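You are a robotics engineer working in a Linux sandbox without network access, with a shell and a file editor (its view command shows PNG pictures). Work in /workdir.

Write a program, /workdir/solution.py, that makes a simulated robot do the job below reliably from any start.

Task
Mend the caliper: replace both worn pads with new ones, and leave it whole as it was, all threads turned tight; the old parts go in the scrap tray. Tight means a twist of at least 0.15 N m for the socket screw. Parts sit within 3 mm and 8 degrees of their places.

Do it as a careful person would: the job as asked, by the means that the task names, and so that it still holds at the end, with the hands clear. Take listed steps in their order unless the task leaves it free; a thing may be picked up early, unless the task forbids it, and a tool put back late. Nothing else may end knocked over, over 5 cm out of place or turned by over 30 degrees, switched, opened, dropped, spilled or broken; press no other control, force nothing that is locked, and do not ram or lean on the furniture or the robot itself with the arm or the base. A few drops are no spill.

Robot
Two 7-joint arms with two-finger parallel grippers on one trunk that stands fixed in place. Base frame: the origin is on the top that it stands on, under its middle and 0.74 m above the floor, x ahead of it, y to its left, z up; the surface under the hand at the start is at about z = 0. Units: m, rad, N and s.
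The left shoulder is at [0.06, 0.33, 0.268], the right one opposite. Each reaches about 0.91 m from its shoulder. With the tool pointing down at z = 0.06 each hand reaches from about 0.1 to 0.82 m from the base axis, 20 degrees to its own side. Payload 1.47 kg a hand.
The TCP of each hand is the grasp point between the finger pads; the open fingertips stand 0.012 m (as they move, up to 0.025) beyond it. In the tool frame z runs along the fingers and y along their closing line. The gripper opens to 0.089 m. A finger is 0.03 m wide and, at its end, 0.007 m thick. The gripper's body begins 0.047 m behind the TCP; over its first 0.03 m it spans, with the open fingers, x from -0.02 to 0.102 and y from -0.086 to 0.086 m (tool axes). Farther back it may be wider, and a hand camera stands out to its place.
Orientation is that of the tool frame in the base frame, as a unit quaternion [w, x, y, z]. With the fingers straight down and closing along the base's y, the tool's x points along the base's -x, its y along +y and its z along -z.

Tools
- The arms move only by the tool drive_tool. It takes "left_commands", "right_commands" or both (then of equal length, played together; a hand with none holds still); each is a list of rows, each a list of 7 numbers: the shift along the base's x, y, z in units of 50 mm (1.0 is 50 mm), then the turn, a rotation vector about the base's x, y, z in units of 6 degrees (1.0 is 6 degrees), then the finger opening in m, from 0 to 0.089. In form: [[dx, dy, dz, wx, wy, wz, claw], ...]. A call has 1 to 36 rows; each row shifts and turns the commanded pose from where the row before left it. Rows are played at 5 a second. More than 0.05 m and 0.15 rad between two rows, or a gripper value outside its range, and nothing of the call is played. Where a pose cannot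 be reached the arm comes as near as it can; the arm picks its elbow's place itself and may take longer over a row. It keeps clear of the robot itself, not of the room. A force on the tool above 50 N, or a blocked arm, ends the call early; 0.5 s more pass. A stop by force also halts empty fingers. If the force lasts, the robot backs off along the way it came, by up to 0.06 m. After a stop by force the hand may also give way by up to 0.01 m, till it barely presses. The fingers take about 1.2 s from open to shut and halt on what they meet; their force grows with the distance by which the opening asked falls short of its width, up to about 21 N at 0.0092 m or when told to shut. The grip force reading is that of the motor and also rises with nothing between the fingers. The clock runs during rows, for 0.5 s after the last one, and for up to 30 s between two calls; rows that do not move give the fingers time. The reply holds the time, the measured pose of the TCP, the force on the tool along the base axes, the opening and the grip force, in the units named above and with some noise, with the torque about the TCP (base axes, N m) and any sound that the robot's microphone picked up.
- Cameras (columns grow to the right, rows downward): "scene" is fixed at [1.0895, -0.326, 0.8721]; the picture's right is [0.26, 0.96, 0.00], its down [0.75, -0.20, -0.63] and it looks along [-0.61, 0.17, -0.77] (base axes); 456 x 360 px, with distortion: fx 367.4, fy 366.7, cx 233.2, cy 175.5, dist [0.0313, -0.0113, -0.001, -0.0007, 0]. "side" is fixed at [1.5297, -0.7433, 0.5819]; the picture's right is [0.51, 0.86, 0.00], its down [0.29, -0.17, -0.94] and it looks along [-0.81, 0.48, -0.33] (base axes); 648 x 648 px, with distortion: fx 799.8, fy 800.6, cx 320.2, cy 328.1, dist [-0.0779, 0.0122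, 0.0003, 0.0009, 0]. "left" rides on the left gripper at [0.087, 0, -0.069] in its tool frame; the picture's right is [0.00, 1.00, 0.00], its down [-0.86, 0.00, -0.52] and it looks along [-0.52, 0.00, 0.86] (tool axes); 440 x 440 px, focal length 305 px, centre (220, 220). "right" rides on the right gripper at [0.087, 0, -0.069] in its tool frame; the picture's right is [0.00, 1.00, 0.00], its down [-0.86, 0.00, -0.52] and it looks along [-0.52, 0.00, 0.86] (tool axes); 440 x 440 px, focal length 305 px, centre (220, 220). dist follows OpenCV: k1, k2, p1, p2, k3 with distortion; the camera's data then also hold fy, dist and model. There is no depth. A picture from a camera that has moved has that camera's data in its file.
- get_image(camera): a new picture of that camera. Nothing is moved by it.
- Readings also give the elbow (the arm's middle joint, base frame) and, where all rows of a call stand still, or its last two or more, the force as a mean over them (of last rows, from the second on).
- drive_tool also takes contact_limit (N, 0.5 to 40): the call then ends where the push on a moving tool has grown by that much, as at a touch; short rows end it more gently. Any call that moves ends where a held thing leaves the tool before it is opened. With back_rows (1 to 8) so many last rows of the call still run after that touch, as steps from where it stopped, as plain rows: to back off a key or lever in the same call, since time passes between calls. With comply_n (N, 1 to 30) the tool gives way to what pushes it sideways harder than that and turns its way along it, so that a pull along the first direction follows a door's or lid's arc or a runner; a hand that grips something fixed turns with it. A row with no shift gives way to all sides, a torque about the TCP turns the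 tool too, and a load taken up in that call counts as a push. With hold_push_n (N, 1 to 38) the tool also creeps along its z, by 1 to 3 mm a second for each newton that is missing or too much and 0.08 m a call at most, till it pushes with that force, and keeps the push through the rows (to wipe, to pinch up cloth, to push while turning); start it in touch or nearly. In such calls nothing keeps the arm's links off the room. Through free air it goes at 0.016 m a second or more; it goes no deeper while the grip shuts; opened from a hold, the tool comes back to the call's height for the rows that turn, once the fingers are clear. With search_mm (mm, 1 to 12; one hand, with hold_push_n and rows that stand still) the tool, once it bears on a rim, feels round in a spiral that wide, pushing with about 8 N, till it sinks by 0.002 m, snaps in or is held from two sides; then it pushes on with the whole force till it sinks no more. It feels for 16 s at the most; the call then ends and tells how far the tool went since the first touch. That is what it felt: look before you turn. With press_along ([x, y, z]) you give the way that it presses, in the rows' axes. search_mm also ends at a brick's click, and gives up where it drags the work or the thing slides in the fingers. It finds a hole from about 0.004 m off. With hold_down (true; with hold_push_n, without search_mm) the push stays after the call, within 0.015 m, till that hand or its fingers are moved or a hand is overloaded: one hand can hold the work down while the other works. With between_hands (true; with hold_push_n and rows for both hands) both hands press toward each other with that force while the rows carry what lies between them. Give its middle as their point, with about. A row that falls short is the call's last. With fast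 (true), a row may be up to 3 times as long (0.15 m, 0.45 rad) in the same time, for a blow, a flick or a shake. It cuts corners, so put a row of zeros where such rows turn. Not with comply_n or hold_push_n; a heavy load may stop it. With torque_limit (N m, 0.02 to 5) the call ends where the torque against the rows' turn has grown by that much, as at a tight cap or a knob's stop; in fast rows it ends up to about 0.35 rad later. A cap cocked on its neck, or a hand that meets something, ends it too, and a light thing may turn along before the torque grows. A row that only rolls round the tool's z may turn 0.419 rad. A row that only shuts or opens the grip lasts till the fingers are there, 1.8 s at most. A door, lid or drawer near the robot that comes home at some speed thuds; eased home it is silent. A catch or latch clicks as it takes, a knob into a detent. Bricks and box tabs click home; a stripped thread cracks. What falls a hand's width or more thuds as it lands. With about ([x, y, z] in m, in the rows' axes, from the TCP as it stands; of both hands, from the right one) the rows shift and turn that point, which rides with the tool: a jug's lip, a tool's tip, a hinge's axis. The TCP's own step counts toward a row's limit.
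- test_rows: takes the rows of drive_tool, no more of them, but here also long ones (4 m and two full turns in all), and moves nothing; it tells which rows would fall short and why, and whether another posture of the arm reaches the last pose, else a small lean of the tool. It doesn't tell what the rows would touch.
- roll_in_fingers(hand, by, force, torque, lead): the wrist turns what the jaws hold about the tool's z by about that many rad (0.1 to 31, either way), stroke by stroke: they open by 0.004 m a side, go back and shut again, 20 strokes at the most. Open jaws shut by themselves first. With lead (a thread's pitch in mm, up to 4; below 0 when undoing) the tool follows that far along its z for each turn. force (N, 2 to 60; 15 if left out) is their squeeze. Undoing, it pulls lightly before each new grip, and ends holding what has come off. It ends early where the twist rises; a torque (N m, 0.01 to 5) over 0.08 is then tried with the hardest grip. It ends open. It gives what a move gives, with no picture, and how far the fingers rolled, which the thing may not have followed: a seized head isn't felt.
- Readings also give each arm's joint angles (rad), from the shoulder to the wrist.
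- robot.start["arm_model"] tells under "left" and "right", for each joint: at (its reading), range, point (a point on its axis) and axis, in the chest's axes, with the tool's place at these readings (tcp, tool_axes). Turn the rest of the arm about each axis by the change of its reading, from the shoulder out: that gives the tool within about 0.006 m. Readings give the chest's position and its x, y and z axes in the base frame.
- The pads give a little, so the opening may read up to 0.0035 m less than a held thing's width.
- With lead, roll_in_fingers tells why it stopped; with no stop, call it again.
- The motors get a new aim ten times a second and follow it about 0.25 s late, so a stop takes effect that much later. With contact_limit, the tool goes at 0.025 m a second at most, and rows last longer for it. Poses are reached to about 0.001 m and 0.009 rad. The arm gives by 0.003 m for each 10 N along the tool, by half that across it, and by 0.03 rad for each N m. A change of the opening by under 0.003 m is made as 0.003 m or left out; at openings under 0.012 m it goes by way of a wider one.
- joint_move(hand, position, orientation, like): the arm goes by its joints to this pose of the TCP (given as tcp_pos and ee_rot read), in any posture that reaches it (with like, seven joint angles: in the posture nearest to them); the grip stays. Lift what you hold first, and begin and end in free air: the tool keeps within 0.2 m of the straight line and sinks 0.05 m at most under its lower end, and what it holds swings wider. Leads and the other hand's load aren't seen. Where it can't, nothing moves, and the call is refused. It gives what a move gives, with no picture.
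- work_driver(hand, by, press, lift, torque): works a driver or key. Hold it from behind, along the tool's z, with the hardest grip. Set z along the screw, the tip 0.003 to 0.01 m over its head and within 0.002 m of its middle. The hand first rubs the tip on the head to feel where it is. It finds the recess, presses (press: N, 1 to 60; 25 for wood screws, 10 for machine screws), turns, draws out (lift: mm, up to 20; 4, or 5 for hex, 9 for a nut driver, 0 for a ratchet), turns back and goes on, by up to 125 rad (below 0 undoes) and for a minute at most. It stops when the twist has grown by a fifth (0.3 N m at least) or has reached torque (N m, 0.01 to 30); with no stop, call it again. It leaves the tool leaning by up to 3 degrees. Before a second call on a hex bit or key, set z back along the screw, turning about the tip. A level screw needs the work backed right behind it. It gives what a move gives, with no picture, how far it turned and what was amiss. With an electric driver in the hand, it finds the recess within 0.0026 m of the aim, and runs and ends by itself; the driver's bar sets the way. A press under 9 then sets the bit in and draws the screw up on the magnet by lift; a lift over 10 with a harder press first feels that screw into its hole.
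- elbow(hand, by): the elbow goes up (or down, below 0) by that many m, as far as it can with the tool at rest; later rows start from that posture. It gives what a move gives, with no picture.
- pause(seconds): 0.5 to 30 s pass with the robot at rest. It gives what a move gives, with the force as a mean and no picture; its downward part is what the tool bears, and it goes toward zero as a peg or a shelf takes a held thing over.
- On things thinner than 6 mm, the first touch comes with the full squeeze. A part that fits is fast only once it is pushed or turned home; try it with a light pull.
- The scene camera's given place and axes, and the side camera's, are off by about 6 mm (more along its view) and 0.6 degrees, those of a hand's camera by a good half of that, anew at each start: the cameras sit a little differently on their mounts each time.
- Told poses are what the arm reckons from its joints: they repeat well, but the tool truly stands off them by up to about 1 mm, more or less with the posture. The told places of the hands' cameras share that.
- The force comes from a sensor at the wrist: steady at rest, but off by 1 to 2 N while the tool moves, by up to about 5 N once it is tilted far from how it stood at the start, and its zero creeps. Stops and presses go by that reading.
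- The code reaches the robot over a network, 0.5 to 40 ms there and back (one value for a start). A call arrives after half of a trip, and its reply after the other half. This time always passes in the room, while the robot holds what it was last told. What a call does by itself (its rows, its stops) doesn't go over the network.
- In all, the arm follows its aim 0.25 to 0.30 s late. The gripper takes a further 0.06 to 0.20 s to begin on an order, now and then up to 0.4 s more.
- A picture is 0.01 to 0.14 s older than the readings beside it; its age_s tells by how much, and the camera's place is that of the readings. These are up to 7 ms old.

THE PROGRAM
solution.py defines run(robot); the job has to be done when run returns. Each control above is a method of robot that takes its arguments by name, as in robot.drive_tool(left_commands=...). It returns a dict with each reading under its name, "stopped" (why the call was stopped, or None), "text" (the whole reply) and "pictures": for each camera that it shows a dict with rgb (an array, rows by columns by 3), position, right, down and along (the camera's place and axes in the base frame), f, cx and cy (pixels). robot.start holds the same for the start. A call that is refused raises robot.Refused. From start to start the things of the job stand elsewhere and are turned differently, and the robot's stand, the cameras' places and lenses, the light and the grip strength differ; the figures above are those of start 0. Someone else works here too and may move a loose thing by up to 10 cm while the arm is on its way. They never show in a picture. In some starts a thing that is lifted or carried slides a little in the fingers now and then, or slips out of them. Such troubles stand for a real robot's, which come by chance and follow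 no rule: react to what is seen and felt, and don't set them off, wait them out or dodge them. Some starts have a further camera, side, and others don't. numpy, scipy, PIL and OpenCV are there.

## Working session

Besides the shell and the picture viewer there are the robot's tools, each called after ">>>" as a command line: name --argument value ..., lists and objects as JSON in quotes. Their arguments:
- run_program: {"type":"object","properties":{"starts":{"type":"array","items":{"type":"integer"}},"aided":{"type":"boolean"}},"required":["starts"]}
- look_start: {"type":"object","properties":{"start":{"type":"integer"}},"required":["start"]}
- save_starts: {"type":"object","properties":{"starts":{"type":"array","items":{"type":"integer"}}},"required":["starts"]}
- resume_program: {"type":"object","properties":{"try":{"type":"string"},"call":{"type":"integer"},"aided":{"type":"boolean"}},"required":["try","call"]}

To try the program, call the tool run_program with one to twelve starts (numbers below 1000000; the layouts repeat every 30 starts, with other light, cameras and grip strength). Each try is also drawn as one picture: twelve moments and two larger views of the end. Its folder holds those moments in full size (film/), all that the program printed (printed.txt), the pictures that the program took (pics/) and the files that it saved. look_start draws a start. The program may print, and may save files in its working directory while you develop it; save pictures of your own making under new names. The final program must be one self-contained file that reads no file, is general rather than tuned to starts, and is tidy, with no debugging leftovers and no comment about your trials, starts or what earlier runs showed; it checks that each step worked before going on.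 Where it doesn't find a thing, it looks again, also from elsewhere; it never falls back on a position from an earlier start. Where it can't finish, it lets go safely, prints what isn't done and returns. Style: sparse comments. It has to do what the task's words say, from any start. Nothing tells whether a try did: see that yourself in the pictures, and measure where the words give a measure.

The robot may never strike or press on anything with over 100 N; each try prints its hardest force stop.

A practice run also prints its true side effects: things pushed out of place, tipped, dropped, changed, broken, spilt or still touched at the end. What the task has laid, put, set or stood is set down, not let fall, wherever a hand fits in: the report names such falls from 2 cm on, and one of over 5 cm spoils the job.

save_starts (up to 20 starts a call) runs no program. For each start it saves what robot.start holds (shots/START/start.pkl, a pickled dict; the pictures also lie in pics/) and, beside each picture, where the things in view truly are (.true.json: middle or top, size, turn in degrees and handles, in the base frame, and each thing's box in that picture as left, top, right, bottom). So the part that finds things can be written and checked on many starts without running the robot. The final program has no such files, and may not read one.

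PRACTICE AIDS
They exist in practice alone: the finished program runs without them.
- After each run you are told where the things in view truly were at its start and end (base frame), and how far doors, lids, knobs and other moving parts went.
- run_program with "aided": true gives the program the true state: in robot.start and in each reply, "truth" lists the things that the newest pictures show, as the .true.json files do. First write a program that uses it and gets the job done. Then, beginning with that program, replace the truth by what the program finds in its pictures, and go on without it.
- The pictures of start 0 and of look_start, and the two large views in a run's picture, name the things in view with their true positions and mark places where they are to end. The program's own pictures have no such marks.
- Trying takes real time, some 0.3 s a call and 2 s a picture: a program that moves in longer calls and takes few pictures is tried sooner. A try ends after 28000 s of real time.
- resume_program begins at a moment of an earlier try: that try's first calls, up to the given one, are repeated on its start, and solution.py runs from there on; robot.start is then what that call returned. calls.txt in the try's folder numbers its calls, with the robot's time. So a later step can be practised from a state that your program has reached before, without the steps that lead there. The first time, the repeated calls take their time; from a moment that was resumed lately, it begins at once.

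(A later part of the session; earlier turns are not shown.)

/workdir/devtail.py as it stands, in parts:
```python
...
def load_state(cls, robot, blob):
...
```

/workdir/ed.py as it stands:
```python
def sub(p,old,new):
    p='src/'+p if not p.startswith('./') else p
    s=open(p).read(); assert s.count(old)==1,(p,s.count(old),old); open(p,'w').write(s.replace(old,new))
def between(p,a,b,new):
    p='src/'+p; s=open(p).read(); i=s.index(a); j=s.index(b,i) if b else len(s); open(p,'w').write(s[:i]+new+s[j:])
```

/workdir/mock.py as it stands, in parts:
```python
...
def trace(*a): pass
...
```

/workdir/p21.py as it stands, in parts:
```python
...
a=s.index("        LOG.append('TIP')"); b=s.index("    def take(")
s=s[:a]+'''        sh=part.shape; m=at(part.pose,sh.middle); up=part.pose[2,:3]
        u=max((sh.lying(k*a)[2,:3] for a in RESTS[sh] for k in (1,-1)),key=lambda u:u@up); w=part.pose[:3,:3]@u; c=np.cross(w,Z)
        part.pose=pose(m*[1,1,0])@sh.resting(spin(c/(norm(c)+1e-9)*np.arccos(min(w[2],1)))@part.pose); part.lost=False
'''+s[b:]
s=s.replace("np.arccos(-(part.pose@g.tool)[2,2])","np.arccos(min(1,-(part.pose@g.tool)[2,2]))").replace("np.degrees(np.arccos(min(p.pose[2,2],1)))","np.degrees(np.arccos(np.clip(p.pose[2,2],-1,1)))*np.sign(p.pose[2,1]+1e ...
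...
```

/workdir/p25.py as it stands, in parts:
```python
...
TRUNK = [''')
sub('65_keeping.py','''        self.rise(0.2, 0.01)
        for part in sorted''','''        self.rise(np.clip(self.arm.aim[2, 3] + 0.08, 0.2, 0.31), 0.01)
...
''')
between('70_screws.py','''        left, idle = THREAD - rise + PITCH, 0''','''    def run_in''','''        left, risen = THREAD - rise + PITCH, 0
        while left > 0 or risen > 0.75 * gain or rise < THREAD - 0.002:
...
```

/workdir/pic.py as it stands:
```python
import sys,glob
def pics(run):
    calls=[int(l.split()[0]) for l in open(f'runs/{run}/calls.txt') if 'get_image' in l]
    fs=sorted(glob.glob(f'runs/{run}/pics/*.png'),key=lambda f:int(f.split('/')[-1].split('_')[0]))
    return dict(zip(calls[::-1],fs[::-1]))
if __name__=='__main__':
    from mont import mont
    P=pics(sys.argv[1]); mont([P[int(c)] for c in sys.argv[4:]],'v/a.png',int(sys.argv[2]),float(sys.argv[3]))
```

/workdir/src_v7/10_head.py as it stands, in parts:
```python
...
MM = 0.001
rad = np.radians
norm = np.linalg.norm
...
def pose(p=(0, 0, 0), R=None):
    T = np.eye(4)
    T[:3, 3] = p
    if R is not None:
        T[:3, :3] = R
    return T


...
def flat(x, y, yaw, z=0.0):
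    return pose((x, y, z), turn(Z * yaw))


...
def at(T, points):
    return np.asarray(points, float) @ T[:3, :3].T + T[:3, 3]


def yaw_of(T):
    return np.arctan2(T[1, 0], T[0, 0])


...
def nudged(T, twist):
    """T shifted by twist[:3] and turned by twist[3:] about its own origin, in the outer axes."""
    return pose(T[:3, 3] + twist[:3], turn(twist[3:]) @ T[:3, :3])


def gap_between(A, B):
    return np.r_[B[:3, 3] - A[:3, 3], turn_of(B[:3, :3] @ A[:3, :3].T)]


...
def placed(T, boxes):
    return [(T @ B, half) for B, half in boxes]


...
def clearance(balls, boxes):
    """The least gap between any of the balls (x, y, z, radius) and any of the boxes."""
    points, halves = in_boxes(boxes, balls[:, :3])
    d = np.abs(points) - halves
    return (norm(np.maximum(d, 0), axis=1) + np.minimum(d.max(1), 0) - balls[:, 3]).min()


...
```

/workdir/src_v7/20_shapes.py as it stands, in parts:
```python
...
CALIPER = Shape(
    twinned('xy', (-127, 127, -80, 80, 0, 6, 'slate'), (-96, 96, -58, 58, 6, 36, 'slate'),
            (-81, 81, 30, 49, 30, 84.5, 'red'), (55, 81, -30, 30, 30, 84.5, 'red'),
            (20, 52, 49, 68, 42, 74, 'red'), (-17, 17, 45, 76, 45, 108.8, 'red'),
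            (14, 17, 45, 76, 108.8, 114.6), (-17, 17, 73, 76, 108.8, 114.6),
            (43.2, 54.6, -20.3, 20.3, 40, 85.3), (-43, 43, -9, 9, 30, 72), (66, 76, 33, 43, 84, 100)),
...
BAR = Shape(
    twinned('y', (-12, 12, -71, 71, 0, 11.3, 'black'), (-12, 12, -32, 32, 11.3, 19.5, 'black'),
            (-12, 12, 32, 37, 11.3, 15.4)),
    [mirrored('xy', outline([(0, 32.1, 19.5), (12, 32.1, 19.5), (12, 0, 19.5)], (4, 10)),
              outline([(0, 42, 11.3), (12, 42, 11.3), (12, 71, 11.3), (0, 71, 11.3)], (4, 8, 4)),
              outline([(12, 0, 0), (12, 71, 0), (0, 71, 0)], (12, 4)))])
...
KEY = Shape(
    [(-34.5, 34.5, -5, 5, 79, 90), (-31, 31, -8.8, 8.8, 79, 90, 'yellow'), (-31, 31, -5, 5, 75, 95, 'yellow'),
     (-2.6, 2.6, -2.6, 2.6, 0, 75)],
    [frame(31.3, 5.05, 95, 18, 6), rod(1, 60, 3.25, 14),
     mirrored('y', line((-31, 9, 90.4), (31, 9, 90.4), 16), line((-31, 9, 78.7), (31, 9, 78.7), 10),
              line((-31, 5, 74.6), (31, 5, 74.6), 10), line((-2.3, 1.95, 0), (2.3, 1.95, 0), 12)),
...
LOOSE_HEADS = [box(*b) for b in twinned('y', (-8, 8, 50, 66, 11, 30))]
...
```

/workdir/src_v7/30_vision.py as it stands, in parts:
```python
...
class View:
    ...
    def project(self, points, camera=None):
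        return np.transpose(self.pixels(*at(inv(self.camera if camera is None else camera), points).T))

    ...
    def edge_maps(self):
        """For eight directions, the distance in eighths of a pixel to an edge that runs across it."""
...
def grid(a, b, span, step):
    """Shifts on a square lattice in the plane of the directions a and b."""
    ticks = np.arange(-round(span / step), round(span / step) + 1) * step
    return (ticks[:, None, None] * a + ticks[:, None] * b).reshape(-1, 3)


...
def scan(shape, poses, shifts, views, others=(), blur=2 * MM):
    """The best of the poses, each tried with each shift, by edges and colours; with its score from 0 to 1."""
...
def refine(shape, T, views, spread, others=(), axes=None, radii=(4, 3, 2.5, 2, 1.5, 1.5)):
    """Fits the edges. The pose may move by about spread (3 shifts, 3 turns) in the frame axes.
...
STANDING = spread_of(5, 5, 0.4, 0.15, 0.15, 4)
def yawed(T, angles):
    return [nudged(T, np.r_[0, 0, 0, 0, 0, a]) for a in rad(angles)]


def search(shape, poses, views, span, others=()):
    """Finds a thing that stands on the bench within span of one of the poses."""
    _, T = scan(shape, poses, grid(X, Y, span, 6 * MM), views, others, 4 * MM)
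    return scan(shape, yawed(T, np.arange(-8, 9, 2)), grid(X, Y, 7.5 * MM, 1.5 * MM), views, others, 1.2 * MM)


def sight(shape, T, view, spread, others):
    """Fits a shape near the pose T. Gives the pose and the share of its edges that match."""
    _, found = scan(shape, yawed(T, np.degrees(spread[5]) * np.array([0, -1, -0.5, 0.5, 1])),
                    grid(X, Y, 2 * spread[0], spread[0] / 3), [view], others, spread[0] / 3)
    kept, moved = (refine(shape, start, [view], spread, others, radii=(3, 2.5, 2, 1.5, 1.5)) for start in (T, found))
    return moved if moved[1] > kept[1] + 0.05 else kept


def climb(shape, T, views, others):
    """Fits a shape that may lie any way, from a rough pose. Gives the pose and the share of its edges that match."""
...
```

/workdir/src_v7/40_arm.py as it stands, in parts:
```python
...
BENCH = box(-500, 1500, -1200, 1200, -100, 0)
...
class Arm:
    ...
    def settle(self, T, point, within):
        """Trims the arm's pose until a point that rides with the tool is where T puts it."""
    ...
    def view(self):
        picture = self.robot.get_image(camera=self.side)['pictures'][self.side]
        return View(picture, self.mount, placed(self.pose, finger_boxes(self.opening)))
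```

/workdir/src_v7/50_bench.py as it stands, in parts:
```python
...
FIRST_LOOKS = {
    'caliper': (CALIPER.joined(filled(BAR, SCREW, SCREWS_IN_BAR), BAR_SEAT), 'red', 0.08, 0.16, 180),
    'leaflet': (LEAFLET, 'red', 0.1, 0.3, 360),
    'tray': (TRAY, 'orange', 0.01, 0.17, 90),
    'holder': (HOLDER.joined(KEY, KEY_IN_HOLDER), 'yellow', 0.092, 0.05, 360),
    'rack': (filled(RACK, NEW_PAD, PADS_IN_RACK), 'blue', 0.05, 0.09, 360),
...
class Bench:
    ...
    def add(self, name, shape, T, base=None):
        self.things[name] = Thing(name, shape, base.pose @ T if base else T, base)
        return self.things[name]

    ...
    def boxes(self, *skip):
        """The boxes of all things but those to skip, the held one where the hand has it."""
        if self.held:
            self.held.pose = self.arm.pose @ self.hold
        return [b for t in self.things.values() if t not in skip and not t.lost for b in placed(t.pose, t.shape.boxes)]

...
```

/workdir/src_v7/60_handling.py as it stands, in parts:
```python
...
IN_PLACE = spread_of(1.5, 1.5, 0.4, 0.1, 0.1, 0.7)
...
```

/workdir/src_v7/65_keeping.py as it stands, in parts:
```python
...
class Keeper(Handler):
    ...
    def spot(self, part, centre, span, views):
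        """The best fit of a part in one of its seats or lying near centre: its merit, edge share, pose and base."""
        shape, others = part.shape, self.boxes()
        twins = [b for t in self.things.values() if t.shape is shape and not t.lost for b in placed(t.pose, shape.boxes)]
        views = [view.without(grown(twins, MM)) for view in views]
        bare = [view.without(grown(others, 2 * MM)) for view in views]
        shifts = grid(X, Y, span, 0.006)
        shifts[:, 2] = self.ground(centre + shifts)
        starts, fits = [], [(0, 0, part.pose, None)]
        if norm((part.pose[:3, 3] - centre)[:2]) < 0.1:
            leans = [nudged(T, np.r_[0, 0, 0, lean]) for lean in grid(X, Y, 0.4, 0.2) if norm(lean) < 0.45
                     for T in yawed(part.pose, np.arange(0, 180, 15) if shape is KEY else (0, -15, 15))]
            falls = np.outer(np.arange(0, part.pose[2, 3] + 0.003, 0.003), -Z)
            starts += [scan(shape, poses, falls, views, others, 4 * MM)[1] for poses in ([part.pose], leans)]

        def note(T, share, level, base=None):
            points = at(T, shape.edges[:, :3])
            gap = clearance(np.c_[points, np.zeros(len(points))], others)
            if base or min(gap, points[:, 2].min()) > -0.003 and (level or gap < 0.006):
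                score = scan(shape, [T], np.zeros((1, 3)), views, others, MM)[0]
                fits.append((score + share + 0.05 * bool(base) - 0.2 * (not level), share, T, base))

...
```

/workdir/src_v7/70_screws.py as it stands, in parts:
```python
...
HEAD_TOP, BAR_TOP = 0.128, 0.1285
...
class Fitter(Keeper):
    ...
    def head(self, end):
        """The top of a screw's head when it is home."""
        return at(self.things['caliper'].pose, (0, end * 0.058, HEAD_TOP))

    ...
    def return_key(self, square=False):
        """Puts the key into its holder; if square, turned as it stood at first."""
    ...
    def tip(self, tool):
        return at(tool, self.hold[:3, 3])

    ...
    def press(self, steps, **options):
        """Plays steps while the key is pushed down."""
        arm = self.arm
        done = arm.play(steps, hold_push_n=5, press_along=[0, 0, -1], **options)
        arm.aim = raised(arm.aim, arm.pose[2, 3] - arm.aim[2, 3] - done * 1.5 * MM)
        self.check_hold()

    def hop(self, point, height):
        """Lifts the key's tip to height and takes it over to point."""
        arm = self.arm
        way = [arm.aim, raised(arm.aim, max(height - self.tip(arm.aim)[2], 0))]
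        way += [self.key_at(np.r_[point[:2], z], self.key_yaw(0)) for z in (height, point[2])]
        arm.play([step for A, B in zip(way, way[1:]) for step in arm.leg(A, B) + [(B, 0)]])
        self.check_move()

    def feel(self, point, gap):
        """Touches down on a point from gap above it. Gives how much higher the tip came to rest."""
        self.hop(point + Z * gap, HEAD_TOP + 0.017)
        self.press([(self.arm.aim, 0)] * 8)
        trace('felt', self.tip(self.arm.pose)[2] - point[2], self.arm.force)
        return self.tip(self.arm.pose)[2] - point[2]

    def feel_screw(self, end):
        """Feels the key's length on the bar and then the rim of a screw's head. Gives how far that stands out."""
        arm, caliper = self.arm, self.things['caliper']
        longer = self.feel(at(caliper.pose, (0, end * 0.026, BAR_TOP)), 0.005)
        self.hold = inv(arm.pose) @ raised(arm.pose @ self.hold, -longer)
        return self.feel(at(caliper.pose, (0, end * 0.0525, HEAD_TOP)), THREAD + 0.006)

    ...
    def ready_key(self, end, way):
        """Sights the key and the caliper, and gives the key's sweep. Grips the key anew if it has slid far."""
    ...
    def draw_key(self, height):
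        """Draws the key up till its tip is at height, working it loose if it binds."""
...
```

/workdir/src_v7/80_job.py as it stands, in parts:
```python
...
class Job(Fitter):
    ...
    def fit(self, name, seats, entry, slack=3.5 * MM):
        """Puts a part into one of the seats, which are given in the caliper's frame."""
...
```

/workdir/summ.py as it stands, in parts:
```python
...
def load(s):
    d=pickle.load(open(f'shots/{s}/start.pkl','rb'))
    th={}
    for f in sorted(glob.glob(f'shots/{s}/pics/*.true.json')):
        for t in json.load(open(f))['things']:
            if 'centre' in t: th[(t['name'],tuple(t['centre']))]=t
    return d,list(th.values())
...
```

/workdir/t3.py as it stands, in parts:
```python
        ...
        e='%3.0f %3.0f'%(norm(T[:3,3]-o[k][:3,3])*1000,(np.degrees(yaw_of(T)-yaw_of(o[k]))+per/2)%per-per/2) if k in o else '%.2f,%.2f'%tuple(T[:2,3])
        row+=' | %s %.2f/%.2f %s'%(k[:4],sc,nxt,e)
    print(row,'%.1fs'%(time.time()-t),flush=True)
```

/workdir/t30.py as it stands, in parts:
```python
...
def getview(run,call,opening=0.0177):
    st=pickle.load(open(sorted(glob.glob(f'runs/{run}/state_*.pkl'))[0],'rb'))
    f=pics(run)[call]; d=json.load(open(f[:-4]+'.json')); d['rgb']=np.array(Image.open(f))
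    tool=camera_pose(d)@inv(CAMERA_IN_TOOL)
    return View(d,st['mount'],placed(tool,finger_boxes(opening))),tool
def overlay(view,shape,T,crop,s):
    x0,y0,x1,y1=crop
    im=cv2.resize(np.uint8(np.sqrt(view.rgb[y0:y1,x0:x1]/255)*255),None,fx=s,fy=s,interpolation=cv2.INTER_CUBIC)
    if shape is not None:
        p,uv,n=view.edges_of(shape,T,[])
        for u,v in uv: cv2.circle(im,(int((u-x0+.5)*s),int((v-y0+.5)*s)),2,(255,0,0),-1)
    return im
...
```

```bash
cd /workdir && cat st.py; grep -n -A7 -e '^RACK' -e '^PADS_IN_RACK' -e '^KEY = ' -e '^BAR = ' src/20_shapes.py | cut -c1-200 | head -60; sed -n 116,203p src/30_vision.py; grep -h 'find rack' runs/05*/log.txt runs/046*/log.txt runs/042*/log.txt | cut -c1-110; grep -h 'locate rack' runs/051_start164/log.txt
```

```text
import re,sys,glob,os,numpy as np
for r in sys.argv[1:]:
    f=[x for x in (r+'/log.txt',r+'/printed.txt') if os.path.exists(x)][0]
    out=[];cur=None
    for l in open(f):
        m=re.search(r'gauge key ([\d.]+) \[([^\]]*)\]',l)
        if m: cur=[float(m[1]),[],False,l.split()[0][1:]]; out.append(cur)
        if 'SLID' in l and cur and not cur[1]: cur[2]=True
        m=re.search(r'stroke \[([^\]]*)\] \[([^\]]*)\]',l)
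        if m and cur: cur[1].append(np.array(m[1].split(),float))
    print(r.split('/')[-1],' | '.join('%s%s %.2f n%d %.1f'%(c[3],'S'*c[2],c[0],len(c[1]),np.linalg.norm(np.mean(c[1],0)[:2])) for c in out if c[1]))
117:BAR = Shape(
118-    twinned('y', (-12, 12, -71, 71, 0, 11.3, 'black'), (-12, 12, -32, 32, 11.3, 19.5, 'black'),
119-            (-12, 12, 32, 37, 11.3, 15.4)),
120-    [mirrored('xy', outline([(0, 32.1, 19.5), (12, 32.1, 19.5), (12, 0, 19.5)], (4, 10)),
121-              outline([(0, 42, 11.3), (12, 42, 11.3), (12, 71, 11.3), (0, 71, 11.3)], (4, 8, 4)),
122-              outline([(12, 0, 0), (12, 71, 0), (0, 71, 0)], (12, 4)))])
123-SCREW = Shape(
124-    [(-4.6, 4.6, -4.6, 4.6, 0, 8), (-1, 1, -6.4, 6.4, 0, 8), (-2.8, 2.8, -2.8, 2.8, -20, 0)],
--
133:KEY = Shape(
134-    [(-34.5, 34.5, -5, 5, 79, 90), (-31, 31, -8.8, 8.8, 79, 90, 'yellow'), (-31, 31, -5, 5, 75, 95, 'yellow'),
135-     (-2.6, 2.6, -2.6, 2.6, 0, 75)],
136-    [frame(31.3, 5.05, 95, 18, 6), rod(1, 60, 3.25, 14),
137-     mirrored('y', line((-31, 9, 90.4), (31, 9, 90.4), 16), line((-31, 9, 78.7), (31, 9, 78.7), 10),
138-              line((-31, 5, 74.6), (31, 5, 74.6), 10), line((-2.3, 1.95, 0), (2.3, 1.95, 0), 12)),
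139-     mirrored('x', line((35, -5, 90.4), (35, 5, 90.4), 6), line((35, -5, 78.7), (35, 5, 78.7), 6),
140-              line((1.95, -2.3, 0), (1.95, 2.3, 0), 12))], 6.0)
--
145:RACK = Shape(
146-    twinned('xy', (-66, 66, 34.7, 48, 0, 25.8, 'wood'), (-66, 66, -14.7, 14.7, 0, 25.8, 'wood'),
147-            (54.3, 66, 14.7, 34.7, 0, 25.8, 'wood'), (-66, 66, -48, 48, 0, 5.8)),
148-    [frame(66.1, 48.1, 25.8, 20, 16), frame(66.1, 48.1, 0, 12, 10),
149-     mirrored('y', frame(54.3, 10, 25.8, 14, 5) + [0, 24.7, 0, 0, 0, 0, 0])], 12.0)
150-TRAY = Shape(
151-    twinned('xy', (-85, 85, -85, 85, 0, 4, 'orange'), (-85, 85, 80, 85, 4, 30, 'orange'),
152-            (80, 85, -80, 80, 4, 30, 'orange')),
--
170:PADS_IN_RACK = [pose((0, s * 0.0247 - 0.00625, 0.0058), turn(X * -0.075)) for s in (-1, 1)]
171-KEY_IN_HOLDER = flat(-0.035, 0, np.pi / 2, 0.006)
def scan(shape, poses, shifts, views, others=(), blur=2 * MM):
    """The best of the poses, each tried with each shift, by edges and colours; with its score from 0 to 1."""
    best, middle = (-1, poses[0]), poses[0][:3, 3]
    views = [view for view in views if view.inside(view.project(middle), -250)]
    for T in poses:
        total, count = np.zeros((2, 2, len(shifts)))
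        for view in views:
            points, _, normals = view.edges_of(shape, T, list(others))
            layers = np.round(np.arctan2(normals[:, 1], normals[:, 0]) / (np.pi / 8)).astype(int) % 8
            reach = np.clip(blur * view.focal[0] / norm(middle - view.camera[:3, 3]), 1, 8)
            clues = [(view.edge_maps, layers, points, np.exp(-0.5 * (np.arange(256) / 8 / reach) ** 2))]
            if len(shape.dots):
                dots = at(T, shape.dots)
                shows = ~hidden(view.camera[:3, 3], dots, placed(T, shape.boxes) + list(others) + view.blinds)
                clues.append((view.tint_maps, shape.tints[shows], dots[shows], np.arange(256) / 255))
            for k, (maps, layers, points, worth) in enumerate(clues):
                some = thinned(len(points), 120)
                values, inside = view.read(maps, layers[some], points[some], shifts)
                total[k] += (np.float32(worth).take(values) * inside).sum(1)
                count[k] += inside.sum(1)
        scores = (total / (count + 12))[:2 if len(shape.dots) else 1].mean(0)
        if scores.max() > best[0]:
            best = scores.max(), pose(T[:3, 3] + shifts[scores.argmax()], T[:3, :3])
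    return best


def refine(shape, T, views, spread, others=(), axes=None, radii=(4, 3, 2.5, 2, 1.5, 1.5)):
    """Fits the edges. The pose may move by about spread (3 shifts, 3 turns) in the frame axes.

    Gives the pose and the share of the edge points that lie on an edge."""
    axes = flat(*T[:2, 3], yaw_of(T), T[2, 3]) if axes is None else axes
    start, twist, share = T, np.zeros(6), 0.0
    for radius in radii:
        A, b, hits = [np.diag(1 / np.asarray(spread))], [-twist / spread], []
        for view in views:
            points, uv, normals = view.edges_of(shape, T, list(others))
            if not view.inside(uv).any():
                continue
            offsets, weights = view.edge_offsets(uv, normals, radius)
            hits += list(((np.abs(offsets) < 0.9) & (weights > 0.3))[view.inside(uv)])
            ways = [np.tile(w, (len(uv), 1)) for w in axes[:3, :3].T]
            ways += [np.cross(w, points - axes[:3, 3]) for w in ways]
            slopes = np.array([((view.project(points + w * 1e-5) - uv) * normals).sum(1) / 1e-5 for w in ways]).T
            weights = np.sqrt(weights / (1 + (offsets / (0.35 * radius)) ** 2)) / 0.7
            A.append(slopes * weights[:, None])
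            b.append(offsets * weights)
        twist = twist + np.linalg.lstsq(np.vstack(A), np.concatenate(b), rcond=None)[0]
        T = axes @ nudged(np.eye(4), twist) @ inv(axes) @ start
        share = sum(hits) / (len(hits) + 5)
    return T, share


def spread_of(x, y, z, rx, ry, rz):
    """A spread from mm and degrees."""
    return np.r_[np.array([x, y, z]) * MM, rad([rx, ry, rz])]


STANDING = spread_of(5, 5, 0.4, 0.15, 0.15, 4)


def yawed(T, angles):
    return [nudged(T, np.r_[0, 0, 0, 0, 0, a]) for a in rad(angles)]


def search(shape, poses, views, span, others=()):
    """Finds a thing that stands on the bench within span of one of the poses."""
    _, T = scan(shape, poses, grid(X, Y, span, 6 * MM), views, others, 4 * MM)
    return scan(shape, yawed(T, np.arange(-8, 9, 2)), grid(X, Y, 7.5 * MM, 1.5 * MM), views, others, 1.2 * MM)


def sight(shape, T, view, spread, others):
    """Fits a shape near the pose T. Gives the pose and the share of its edges that match."""
    _, found = scan(shape, yawed(T, np.degrees(spread[5]) * np.array([0, -1, -0.5, 0.5, 1])),
                    grid(X, Y, 2 * spread[0], spread[0] / 3), [view], others, spread[0] / 3)
    kept, moved = (refine(shape, start, [view], spread, others, radii=(3, 2.5, 2, 1.5, 1.5)) for start in (T, found))
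    return moved if moved[1] > kept[1] + 0.05 else kept


def climb(shape, T, views, others):
    """Fits a shape that may lie any way, from a rough pose. Gives the pose and the share of its edges that match."""
    cube = np.array(list(itertools.product(range(-2, 3), repeat=3)))
    for step in np.array([4, 4, 3, 3, 2, 2, 1.5, 1]) * MM:
        middle = pose(at(T, shape.middle))
        turns = [middle @ spin(way * step * 55) @ inv(middle) @ T for way in np.vstack([0 * X, X, Y, Z, -X, -Y, -Z])]
        _, T = scan(shape, turns, cube * step, views, others, step * 0.8)
    return refine(shape, T, views, spread_of(2, 2, 2, 3, 3, 3), others, pose(at(T, shape.middle)))


[22 27s] find rack 1 0.6971 [ 0.7201 -0.469   0.    ] [0.49, 0.47] [ 0.7196 -0.4673] 82.9768
[51 92s] find rack 1 0.6872 [ 0.726  -0.4683  0.    ] [0.55, 0.48] [ 0.7185 -0.4681] 83.2136
[22 30s] find rack 1 0.6914 [ 0.7597 -0.3864  0.    ] [0.87, 0.4] [ 0.7559 -0.3842] 155.3067
[21 27s] find rack 1 0.6253 [ 0.4267 -0.0734  0.    ] [0.87, 0.38] [ 0.4378 -0.0696] 47.2952
[22 29s] find rack 1 0.6147 [ 0.0829 -0.1688  0.    ] [0.58, 0.9] [ 0.0762 -0.1648] -37.7595
[22 28s] find rack 1 0.5921 [ 0.707  -0.3563  0.    ] [0.45, 0.91] [ 0.7121 -0.3593] 121.1086
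[22 28s] find rack 1 0.7028 [0.408  0.6512 0.    ] [0.94, 0.35] [0.4188 0.647 ] -104.845
[22 29s] find rack 1 0.6554 [0.5148 0.6281 0.    ] [0.88, 0.39] [0.5184 0.6291] -128.6699
[22 27s] find rack 1 0.6215 [ 0.7638 -0.3236  0.    ] [0.88, 0.36] [ 0.7626 -0.3282] 160.9648
[24 33s] find rack 1 0.6333 [0.4719 0.6036 0.    ] [0.9, 0.51] [0.4527 0.5976] -146.1953
[22 30s] find rack 1 0.6663 [ 0.6839 -0.5347  0.    ] [0.52, 0.91] [ 0.6814 -0.533 ] 53.4229
[22 27s] find rack 1 0.66 [ 0.7506 -0.4306  0.    ] [0.57, 0.89] [ 0.7511 -0.4245] 118.3102
[23 30s] find rack 1 0.646 [0.4825 0.5782 0.    ] [0.89, 0.33] [0.4831 0.572 ] -104.6884
[21 25s] find rack 1 0.6502 [ 0.4526 -0.0575  0.    ] [0.88, 0.36] [ 0.4515 -0.056 ] 38.8084
[22 30s] find rack 1 0.6565 [0.2609 0.0023 0.    ] [0.9, 0.45] [0.2609 0.0029] 41.9633
[22 31s] find rack 1 0.6513 [0.2488 0.0008 0.    ] [0.94, 0.49] [ 0.2495 -0.0003] 31.6433
[22 30s] find rack 1 0.6684 [ 0.7596 -0.3842  0.    ] [0.48, 0.93] [ 0.7581 -0.3806] 122.4144
[21 28s] find rack 1 0.6683 [ 0.7099 -0.326   0.    ] [0.6, 0.94] [ 0.7095 -0.3216] 147.1662
[21 29s] find rack 1 0.5983 [ 0.7779 -0.2833  0.    ] [0.61, 0.94] [ 0.7689 -0.279 ] 112.0587
[22 30s] find rack 1 0.6524 [ 0.3139 -0.0021  0.    ] [0.93, 0.57] [ 0.3206 -0.0032] 66.2086
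[22 28s] find rack 1 0.6236 [ 0.7003 -0.3165  0.    ] [0.91, 0.47] [ 0.6996 -0.3167] 144.0664
[22 28s] find rack 1 0.6697 [ 0.8062 -0.3309  0.    ] [0.9, 0.55] [ 0.7912 -0.321 ] 147.1306
[22 26s] find rack 1 0.6612 [ 0.777  -0.2663  0.    ] [0.43, 0.37] [ 0.7714 -0.2718] 134.0477
[50 80s] find rack 1 0.6466 [ 0.7785 -0.274   0.    ] [0.94, 0.55] [ 0.7744 -0.2668] 134.7007
[457 931s] locate rack 0.8907 [ 5.1 -1.8 -0.1 -0.8  2.4 -4.4]
[459 932s] locate rack 0.8653 [ 0.5  1.2  1.2  0.7 -2.7  1.3]
[479 962s] locate rack 0.87 [-0.2  0.5 -0.6  1.5  3.5 -1.6]
[481 963s] locate rack 0.8964 [ 0.  -0.1 -0.8  1.1 -0.1  1.2]
```

```bash
cd /workdir && cat > t40.py <<'E'
from t30 import *
ims=[]
shape=FIRST_LOOKS['rack'][0]
for call,T in ((22,flat(0.7196,-0.4673,rad(82.98))),(51,flat(0.7185,-0.4681,rad(83.2)))):
    v,tool=getview('051_start164',call,0.089)
    uv=v.project(T[None,:3,3])[0].astype(int)
    ims.append(overlay(v,shape,T,(uv[0]-80,uv[1]-80,uv[0]+80,uv[1]+80),4))
    for way in yawed(T,(0,180)):
        s,W=search(shape,[way],[v],0.024); W,sh=sight(shape,W,v,STANDING,[]); print(call,s,sh,W[:3,3],np.degrees(yaw_of(W)))
Image.fromarray(np.hstack(ims)).save('v/a.png')
E
python3 t40.py
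```

```text
22 0.5078758326443759 0.508641975308642 [ 7.19173348e-01 -4.67136102e-01 -3.45451896e-04] 82.8629544437804
22 0.4533537517894398 0.460093896713615 [ 7.31562758e-01 -4.69504757e-01 -2.27316327e-04] -94.52704355951298
51 0.5304652560840953 0.5675 [ 7.18532195e-01 -4.67941741e-01 -5.25672822e-04] 83.06479812009381
51 0.47912181507457385 0.5120192307692307 [ 7.28596387e-01 -4.69132225e-01 -3.89414310e-04] -97.00580017098517
```

View /workdir/v/a.png

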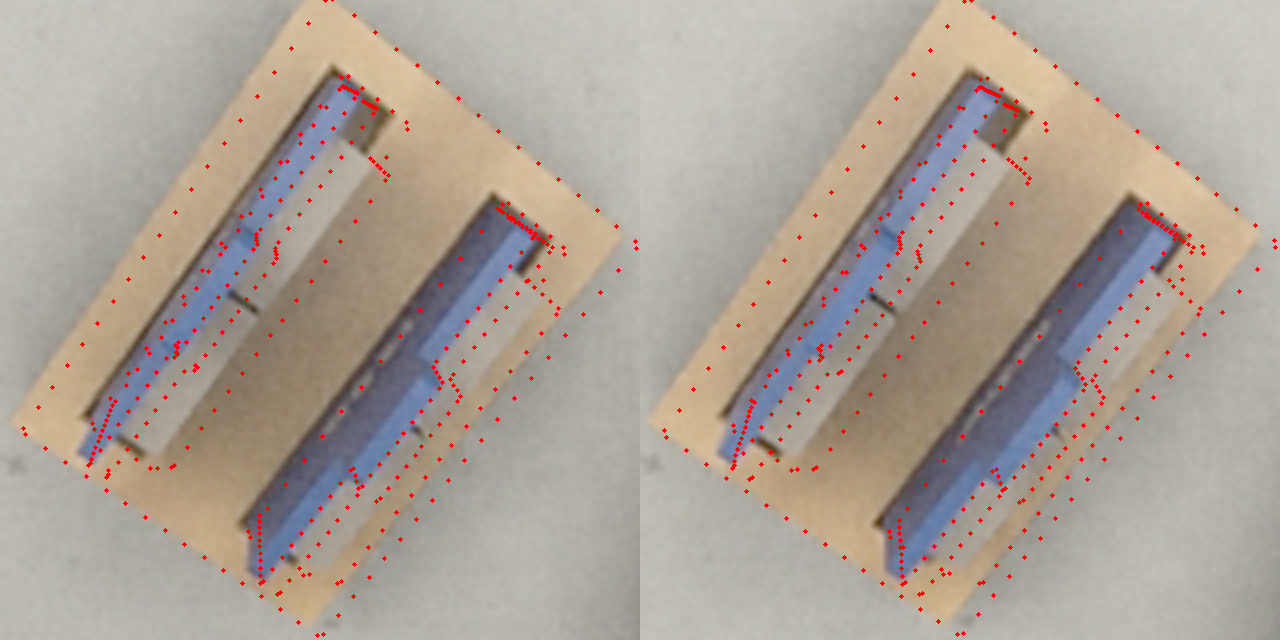

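```bash
cd /workdir && cat > t40.py <<'E'
from t30 import *
shape=FIRST_LOOKS['rack'][0]
v,tool=getview('051_start164',22,0.089)
for dx in range(-4,16):
    T=flat(0.7196+dx*MM,-0.4673-dx*0.12*MM,rad(82.98))
    s0=copy.copy(shape); s0.dots=shape.dots[:0]
    print(dx,*['%.2f/%.2f'%(scan(shape,[T],np.zeros((1,3)),[v],blur=b*MM)[0],scan(s0,[T],np.zeros((1,3)),[v],blur=b*MM)[0]) for b in (4,1.67,1.2)], '%.2f'%refine(shape,T,[v],STANDING,radii=(3,2.5,2,1.5,1.5))[1])
T=flat(0.7246,-0.4679,rad(82.98))
uv=v.project(T[None,:3,3])[0].astype(int)
e=v.edge_maps.reshape(8,*v.rgb.shape[:2]).min(0)[uv[1]-80:uv[1]+80,uv[0]-80:uv[0]+80]
a=overlay(v,shape,T,(uv[0]-80,uv[1]-80,uv[0]+80,uv[1]+80),4)
Image.fromarray(np.hstack([a,cv2.resize(np.uint8((e<4)*255),None,fx=4,fy=4,interpolation=0)[...,None].repeat(3,2)])).save('v/a.png')
E
python3 t40.py; sed -n 12,22p src/30_vision.py; sed -n 48,104p src/30_vision.py
```

```text
-4 0.54/0.69 0.38/0.39 0.33/0.28 0.38
-3 0.58/0.70 0.42/0.37 0.36/0.25 0.43
-2 0.63/0.72 0.49/0.43 0.43/0.32 0.52
-1 0.66/0.73 0.54/0.49 0.49/0.39 0.50
0 0.68/0.74 0.55/0.48 0.51/0.39 0.51
1 0.65/0.75 0.49/0.44 0.43/0.32 0.46
2 0.65/0.77 0.49/0.44 0.42/0.30 0.90
3 0.64/0.83 0.53/0.60 0.46/0.46 0.90
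4 0.62/0.87 0.55/0.72 0.51/0.63 0.89
5 0.59/0.86 0.52/0.70 0.47/0.60 0.87
6 0.57/0.82 0.44/0.56 0.36/0.41 0.88
7 0.52/0.76 0.34/0.40 0.27/0.26 0.67
8 0.48/0.74 0.32/0.40 0.26/0.29 0.50
9 0.49/0.74 0.36/0.47 0.31/0.37 0.49
10 0.44/0.71 0.31/0.46 0.26/0.36 0.50
11 0.42/0.70 0.28/0.42 0.23/0.31 0.38
12 0.40/0.68 0.25/0.38 0.20/0.28 0.40
13 0.39/0.67 0.26/0.41 0.22/0.32 0.41
14 0.38/0.65 0.25/0.40 0.22/0.33 0.40
15 0.36/0.64 0.23/0.36 0.18/0.27 0.37
    def __init__(self, picture, mount=np.eye(4), blinds=()):
        self.rgb = np.asarray(picture['rgb'])[..., :3]
        self.told = camera_pose(picture)
        self.camera = self.told @ mount
        self.focal = float(picture['f']), float(picture.get('fy', picture['f']))
        self.centre = float(picture['cx']) - 0.5, float(picture['cy']) - 0.5
        self.dist = [float(k) for k in picture.get('dist', (0, 0))[:2]]
        self.size = np.array(self.rgb.shape[1::-1])
        self.blinds = list(blinds)
        self.tone = cv2.GaussianBlur(np.sqrt(self.rgb.astype(np.float32) / 255 + 0.02), (0, 0), 0.7)

    @cached_property
    def tint_maps(self):
        """For each tint, how well each pixel suits it, from 0 to 255."""
        rgb = cv2.GaussianBlur(self.rgb.astype(np.float32), (0, 0), 0.8) + 2
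        plain = (rgb.max(2) < 1.35 * rgb.min(2)) & (rgb.mean(2) > 60)
        rgb = rgb / np.median(rgb[plain] if plain.any() else rgb.reshape(-1, 3), axis=0)
        hue, *rest = cv2.split(cv2.cvtColor(rgb.astype(np.float32), cv2.COLOR_RGB2HSV))
        planes = [(hue + 60) % 360 - 60] + rest
        return np.array([np.uint8(255 * np.prod([np.clip(np.minimum(plane - lo, hi - plane) / blur + 0.5, 0, 1)
                                                 for plane, (lo, hi), blur in zip(planes, bounds, (6, 0.1, 0.15))], 0))
                         for bounds in TINTS.values()])

    @cached_property
    def edge_maps(self):
        """For eight directions, the distance in eighths of a pixel to an edge that runs across it."""
        gx, gy = (cv2.Sobel(self.tone, -1, *d, scale=1 / 8) for d in ((1, 0), (0, 1)))
        xx, xy, yy = (gx * gx).sum(2), (gx * gy).sum(2), (gy * gy).sum(2)
        strength, angle = np.sqrt(xx + yy), 0.5 * np.arctan2(2 * xy, xx - yy)
        v, u = np.indices(strength.shape, np.float32)
        sides = [cv2.remap(strength, u + s * np.cos(angle), v + s * np.sin(angle), cv2.INTER_LINEAR) for s in (-1, 1)]
        crest = (strength >= np.maximum(*sides)) & (strength > 0.014)
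        edges = [crest & (np.abs(np.cos(angle - k * np.pi / 8)) > np.cos(0.3)) for k in range(8)]
        return np.array([np.uint8(np.minimum(cv2.distanceTransform(np.uint8(~edge), cv2.DIST_L2, 3), 31) * 8 + 0.5)
                         for edge in edges])

    def without(self, boxes):
        """This view with all clues wiped out where the boxes show."""
        mask, view = np.zeros(self.rgb.shape[:2], np.uint8), copy.copy(self)
        for B, half in boxes:
            cv2.fillConvexPoly(mask, cv2.convexHull(np.int32(self.project(at(B, CORNERS * half)))), 255)
        view.tint_maps, view.edge_maps = self.tint_maps & ~mask, self.edge_maps | mask
        return view

    def edges_of(self, shape, T, others):
        """The shape's edge points that show, with their pixels and the normals there."""
        points, ways = at(T, shape.edges[:, :3]), shape.edges[:, 3:6] @ T[:3, :3].T
        sides = np.cross(ways, points - self.camera[:3, 3])
        points = points + sides * shape.edges[:, 6:] / (norm(sides, axis=1, keepdims=True) + 1e-9)
        shows = ~hidden(self.camera[:3, 3], points, placed(T, shape.boxes) + others + self.blinds)
        uv = self.project(points[shows])
        along = self.project(points[shows] + ways[shows] * MM) - uv
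        normals = along[:, ::-1] * [-1, 1] / (norm(along, axis=1, keepdims=True) + 1e-9)
        return points[shows], uv, normals

    def edge_offsets(self, uv, normals, radius):
        """How far along each normal the likeliest edge lies, and a weight for it."""
        steps = np.arange(-radius - 1, radius + 1.01, 0.25)
        probe = (uv[:, None] + normals[:, None] * steps[:, None]).astype(np.float32)
        tone = cv2.remap(self.tone, probe[..., 0], probe[..., 1], cv2.INTER_CUBIC)
        rise, steps = norm(tone[:, 4:] - tone[:, :-4], axis=2), steps[3:-3]
        before, mid, after = rise[:, :-2], rise[:, 1:-1], rise[:, 2:]
        merit = (mid >= before) * (mid > after) * np.minimum(mid, 0.12) * np.exp(-0.85 * (steps / radius) ** 2)
        best = np.arange(len(uv)), merit.argmax(1)
        fine = 0.125 * (before - after)[best] / np.minimum((before - 2 * mid + after)[best], -1e-9)
        found = (merit[best] > 0) & (mid[best] > 0.015) & self.inside(uv)
        return steps[best[1]] + np.clip(fine, -0.25, 0.25), found * np.minimum(mid[best] / 0.06, 1)
```

View /workdir/v/a.png

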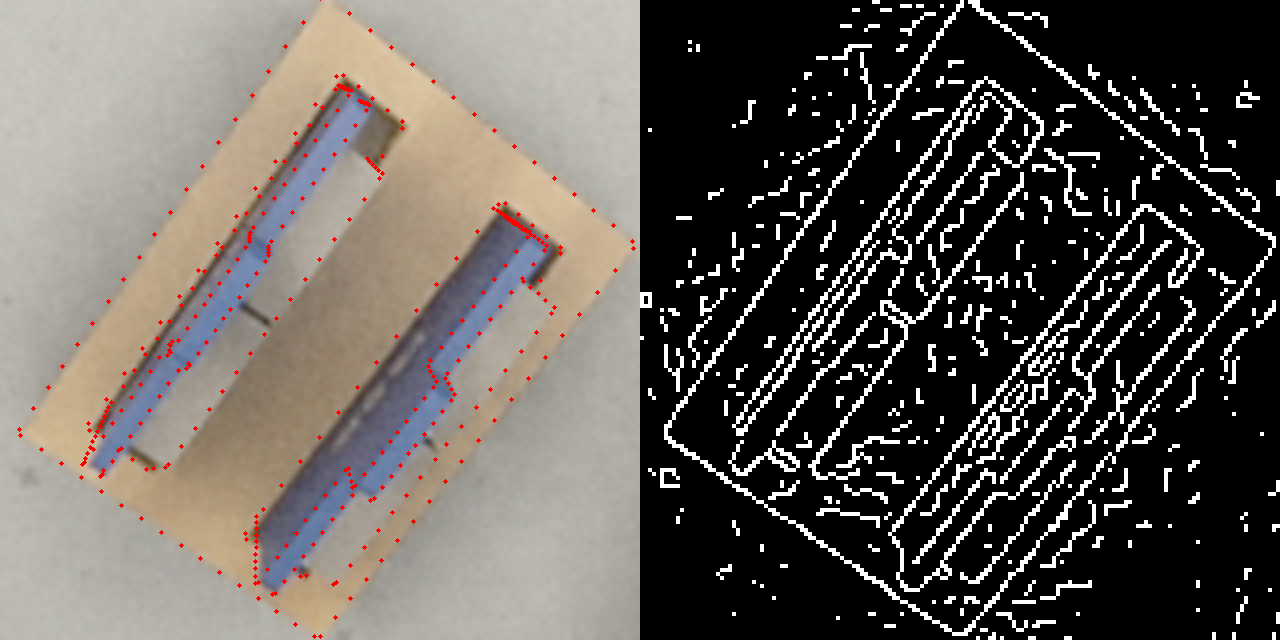

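```bash
cd /workdir && cat ed.py && cat > p26.py <<'E'
from ed import *
sub('30_vision.py', 'def scan(shape, poses, shifts, views, others=(), blur=2 * MM):', 'def scan(shape, poses, shifts, views, others=(), blur=2 * MM, colours=True):')
sub('30_vision.py', "    best, middle = (-1, poses[0]), poses[0][:3, 3]\n", "    best, middle, colours = (-1, poses[0]), poses[0][:3, 3], colours and len(shape.dots) > 0\n")
sub('30_vision.py', "            if len(shape.dots):\n", "            if colours:\n")
sub('30_vision.py', "[:2 if len(shape.dots) else 1].mean(0)", "[:1 + colours].mean(0)")
between('30_vision.py', "    _, found = scan(shape, yawed(T, np.degrees(spread[5])", "def climb", '''    fit = partial(refine, shape, views=[view], spread=spread, others=others, radii=(3, 2.5, 2, 1.5, 1.5))
    poses = yawed(T, np.degrees(spread[5]) * np.array([0, -1, -0.5, 0.5, 1]))
    shifts = grid(X, Y, 2 * spread[0], spread[0] / 3)
    found = [fit(scan(shape, poses, shifts, [view], others, spread[0] / 3, colours)[1]) for colours in (True, False)]
    kept, moved = fit(T), max(found, key=lambda pair: pair[1])
    return moved if moved[1] > kept[1] + 0.05 else kept


''')
sub('65_keeping.py', "np.arange(0, part.pose[2, 3] + 0.003, 0.003), -Z)", "np.arange(-0.03, part.pose[2, 3] + 0.003, 0.003), -Z)")
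E
python3 p26.py; cat > t41.py <<'E'
from t30 import *
import t30,time
t30.trace=print
def offline(run,n):
    st=pickle.load(open(f'runs/{run}/state_{n:03d}.pkl','rb'))
    job=object.__new__(Job); job.things={}; job.held=None
    for n,s,T,b in st['things']: job.add(n,globals()[s],T)
    for n,s,T,b in st['things']: job.things[n].base=b and job.things[b]
    for t in job.things.values(): t.seats=[(job.things[b],T) for b,T in st['seats'][t.name]]
    return job
if __name__=='__main__':
    shape=FIRST_LOOKS['rack'][0]; v,_=getview('051_start164',22,0.089)
    print(sight(shape,flat(0.7196,-0.4673,rad(82.98)),v,STANDING,[])[1])
    job=offline('051_start173',99); key=job.things['key']; key.lost=True; key.base=None
    views=[getview('051_start173',c,0.089)[0] for c in (266,268,271)]
    for dz in (0.003,-0.02):
        key.pose=flat(*job.head(1)[:2],rad(100),HEAD_TOP+dz); t=time.time()
        f=job.spot(key,key.pose[:3,3]*[1,1,0],0.15,views); print(f[:2],at(f[2],KEY.middle),f[2][:3,2],time.time()-t)
    ims=[overlay(v,KEY,f[2],(0,0,440,440),1) for v in views]
    Image.fromarray(np.hstack(ims)).save('v/a.png')
E
python3 t41.py
```

```text
def sub(p,old,new):
    p='src/'+p if not p.startswith('./') else p
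    s=open(p).read(); assert s.count(old)==1,(p,s.count(old),old); open(p,'w').write(s.replace(old,new))
def between(p,a,b,new):
    p='src/'+p; s=open(p).read(); i=s.index(a); j=s.index(b,i) if b else len(s); open(p,'w').write(s[:i]+new+s[j:])
0.7871287128712872
spot key [(0.0, 0.0), (0.31, 0.22), (0.17, 0.12), (0.14, 0.24), (0.04, 0.17), (0.1, 0.04)]
(np.float64(0.3104271837103179), np.float64(0.2191358024691358)) [ 0.64122159 -0.32280504  0.00692781] [-0.50059285 -0.86288905  0.06949305] 3.414787530899048
spot key [(0.0, 0.0), (0.31, 0.22), (0.17, 0.12), (0.14, 0.24), (0.04, 0.17), (0.1, 0.04)]
(np.float64(0.3104271837103179), np.float64(0.2191358024691358)) [ 0.64122159 -0.32280504  0.00692781] [-0.50059285 -0.86288905  0.06949305] 3.194728374481201
```

```bash
cd /workdir && cat > t42.py <<'E'
from t41 import *
job=offline('051_start173',99); key=job.things['key']; key.lost=True; key.base=None
views=[getview('051_start173',c,0.089)[0] for c in (266,268,271)]
others=job.boxes(); shape=KEY
key.pose=flat(*job.head(1)[:2],rad(100),HEAD_TOP+0.003)
leans = [nudged(T, np.r_[0, 0, 0, lean]) for lean in grid(X, Y, 0.4, 0.2) if norm(lean) < 0.45 for T in yawed(key.pose, np.arange(0, 180, 15))]
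falls = np.outer(np.arange(-0.03, key.pose[2, 3] + 0.003, 0.003), -Z)
s,T=scan(shape,leans,falls,views,others,4*MM); print(s,T)
T2,sh=climb(shape,T,views,others); print(sh,T2)
points = at(T2, shape.edges[:, :3]); print(clearance(np.c_[points, np.zeros(len(points))], others))
Image.fromarray(np.vstack([np.hstack([overlay(v,KEY,P,(0,0,440,440),1) for v in views]) for P in (T,T2)])).save('v/a.png')
E
python3 t42.py; grep -n -e LOOSE_HEADS -e '^SCREWS_IN' -e '^SCREW_SEATS' -e '^BAR_SEAT' src/*.py
```

```text
0.8262043922577217 [[-0.57845529  0.79148268 -0.19734398  0.52496966]
 [-0.81427319 -0.54590707  0.19734398 -0.18208808]
 [ 0.04846287  0.27484658  0.96026596  0.134     ]
 [ 0.          0.          0.          1.        ]]
0.6493775933609959 [[-0.63874141  0.74895236 -0.17629456  0.52448409]
 [-0.76899057 -0.61373335  0.17884318 -0.18251091]
 [ 0.02574717  0.2498034   0.96795421  0.13233655]
 [ 0.          0.          0.          1.        ]]
0.011558875641788426
src/20_shapes.py:163:BAR_SEAT = pose((0, 0, 0.109))
src/20_shapes.py:164:SCREWS_IN_BAR = [pose((0, s * 0.058, 0.011)) for s in (-1, 1)]
src/20_shapes.py:165:SCREW_SEATS = [raised(BAR_SEAT @ T, 0.0075) for T in SCREWS_IN_BAR]
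src/20_shapes.py:166:LOOSE_HEADS = [box(*b) for b in twinned('y', (-8, 8, 50, 66, 11, 30))]
src/50_bench.py:61:        heads = placed(bar.pose, LOOSE_HEADS) if bar and not bar.base and bar is not self.held else []
```

```bash
cd /workdir && cat > p27.py <<'E'
from ed import *
sub('65_keeping.py', '''            points = at(T, shape.edges[:, :3])
            gap = clearance(np.c_[points, np.zeros(len(points))], others)
            if base or min(gap, points[:, 2].min()) > -0.003 and (level or gap < 0.006):
''', '''            points = np.c_[at(T, shape.edges[:, :3]), np.zeros(len(shape.edges))]
            if base or clearance(points, others + [BENCH]) > -0.003 and (level or clearance(points, props) < 0.006):
''')
sub('65_keeping.py', '''        twins = [b for t in self.things.values() if t.shape is shape''', '''        props = others + placed(self.things['bar'].pose, LOOSE_HEADS) * (shape is not BAR)
        twins = [b for t in self.things.values() if t.shape is shape''')
sub('70_screws.py', '''        self.hop(point + Z * gap, HEAD_TOP + 0.017)
        self.press([(self.arm.aim, 0)] * 8)
        trace('felt', self.tip(self.arm.pose)[2] - point[2], self.arm.force)
''', '''        self.hop(point + Z * gap, HEAD_TOP + 0.017)
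        trace('  hopped', (self.tip(self.arm.pose) - point) * 1000, self.arm.force)
        self.arm.settle(self.arm.aim, self.hold[:3, 3], 0.7 * MM)
        self.press([(self.arm.aim, 0)] * 8)
        trace('felt', self.tip(self.arm.pose)[2] - point[2], self.arm.force, (self.tip(self.arm.pose) - point)[:2] * 1000)
''')
E
python3 p27.py; cat > e10.py <<'E'
def run(robot):
    job, tag = load_state(Job, robot, BLOB); arm = job.arm
    for rep in range(2):
      for end in (-1, 1):
        for way in (1, -1):
            trace('---', end, way, np.degrees(job.ready_key(end, way)), job.things['caliper'].pose[:3, 3])
            job.feel_screw(end); v = arm.view()
            trace('THINK key', at(arm.pose @ job.hold, (0, 0, 0.0475)), 'tip', job.tip(arm.pose), 'head', job.head(end))
            cal = job.things['caliper']; T, share = sight(CALIPER, cal.pose, v, IN_PLACE, job.boxes(cal)); trace('caliper here', share, gap_between(cal.pose, T))
            job.draw_key(HEAD_TOP + 0.023)
      job.return_key()
E
python3 build.py e10.py runs/051_start164/state_051.pkl
```

```text
1982 lines
```

>>> resume_program --try "051_start164" --call 51 --aided true

```text
start 164: the program ran to its end; ended at 346 s after 149 calls; force stops 0; side effects: none; picture: runs/052_start164/film.png
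truly, at the start (base frame, m): new brake pad middle [0.748, -0.471, 0.04], turned 83.0 degrees; pad spring middle [0.724, -0.2, 0.099], turned 90.0 degrees; new brake pad middle [0.699, -0.465, 0.04], turned 83.0 degrees; pad spring middle [0.676, -0.2, 0.099], turned 90.0 degrees; retaining bar middle [0.7, -0.2, 0.119], turned 90.0 degrees; socket screw middle [0.758, -0.2, 0.114], turned 90.0 degrees; socket screw middle [0.642, -0.2, 0.114], turned 90.0 degrees; worn pad middle [0.722, -0.2, 0.072], turned 90.0 degrees; worn pad middle [0.678, -0.2, 0.072], turned -90.0 degrees; scrap tray top [0.673, 0.07, 0.004], turned 83.0 degrees; leaflet middle [0.42, -0.195, 0.133], turned 90.0 degrees; hex key middle [0.582, -0.506, 0.054], turned -166.0 degrees; scrap tray middle [0.673, 0.07, 0.015], turned 83.0 degrees; key holder middle [0.573, -0.472, 0.018], turned 104.0 degrees; brake caliper middle [0.7, -0.2, 0.072], turned 90.0 degrees
truly, at the end (base frame, m): new brake pad middle [0.748, -0.471, 0.04], turned 83.0 degrees; pad spring middle [0.724, -0.2, 0.099], turned 90.0 degrees; new brake pad middle [0.699, -0.465, 0.04], turned 83.0 degrees; pad spring middle [0.676, -0.2, 0.099], turned 90.0 degrees; retaining bar middle [0.7, -0.2, 0.119], turned 90.0 degrees; socket screw middle [0.758, -0.2, 0.114], turned 90.0 degrees; socket screw middle [0.642, -0.2, 0.114], turned 90.0 degrees; worn pad middle [0.722, -0.2, 0.072], turned 90.0 degrees; worn pad middle [0.678, -0.2, 0.072], turned -90.0 degrees; scrap tray top [0.673, 0.07, 0.004], turned 83.0 degrees; hex key middle [0.58, -0.505, 0.054], turned -168.0 degrees; key holder middle [0.571, -0.471, 0.018], turned 102.0 degrees; pad holder middle [0.725, -0.469, 0.013], turned 83.0 degrees;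 brake caliper middle [0.7, -0.2, 0.072], turned 90.0 degrees; leaflet middle [0.42, -0.195, 0.133], turned 90.0 degrees
```

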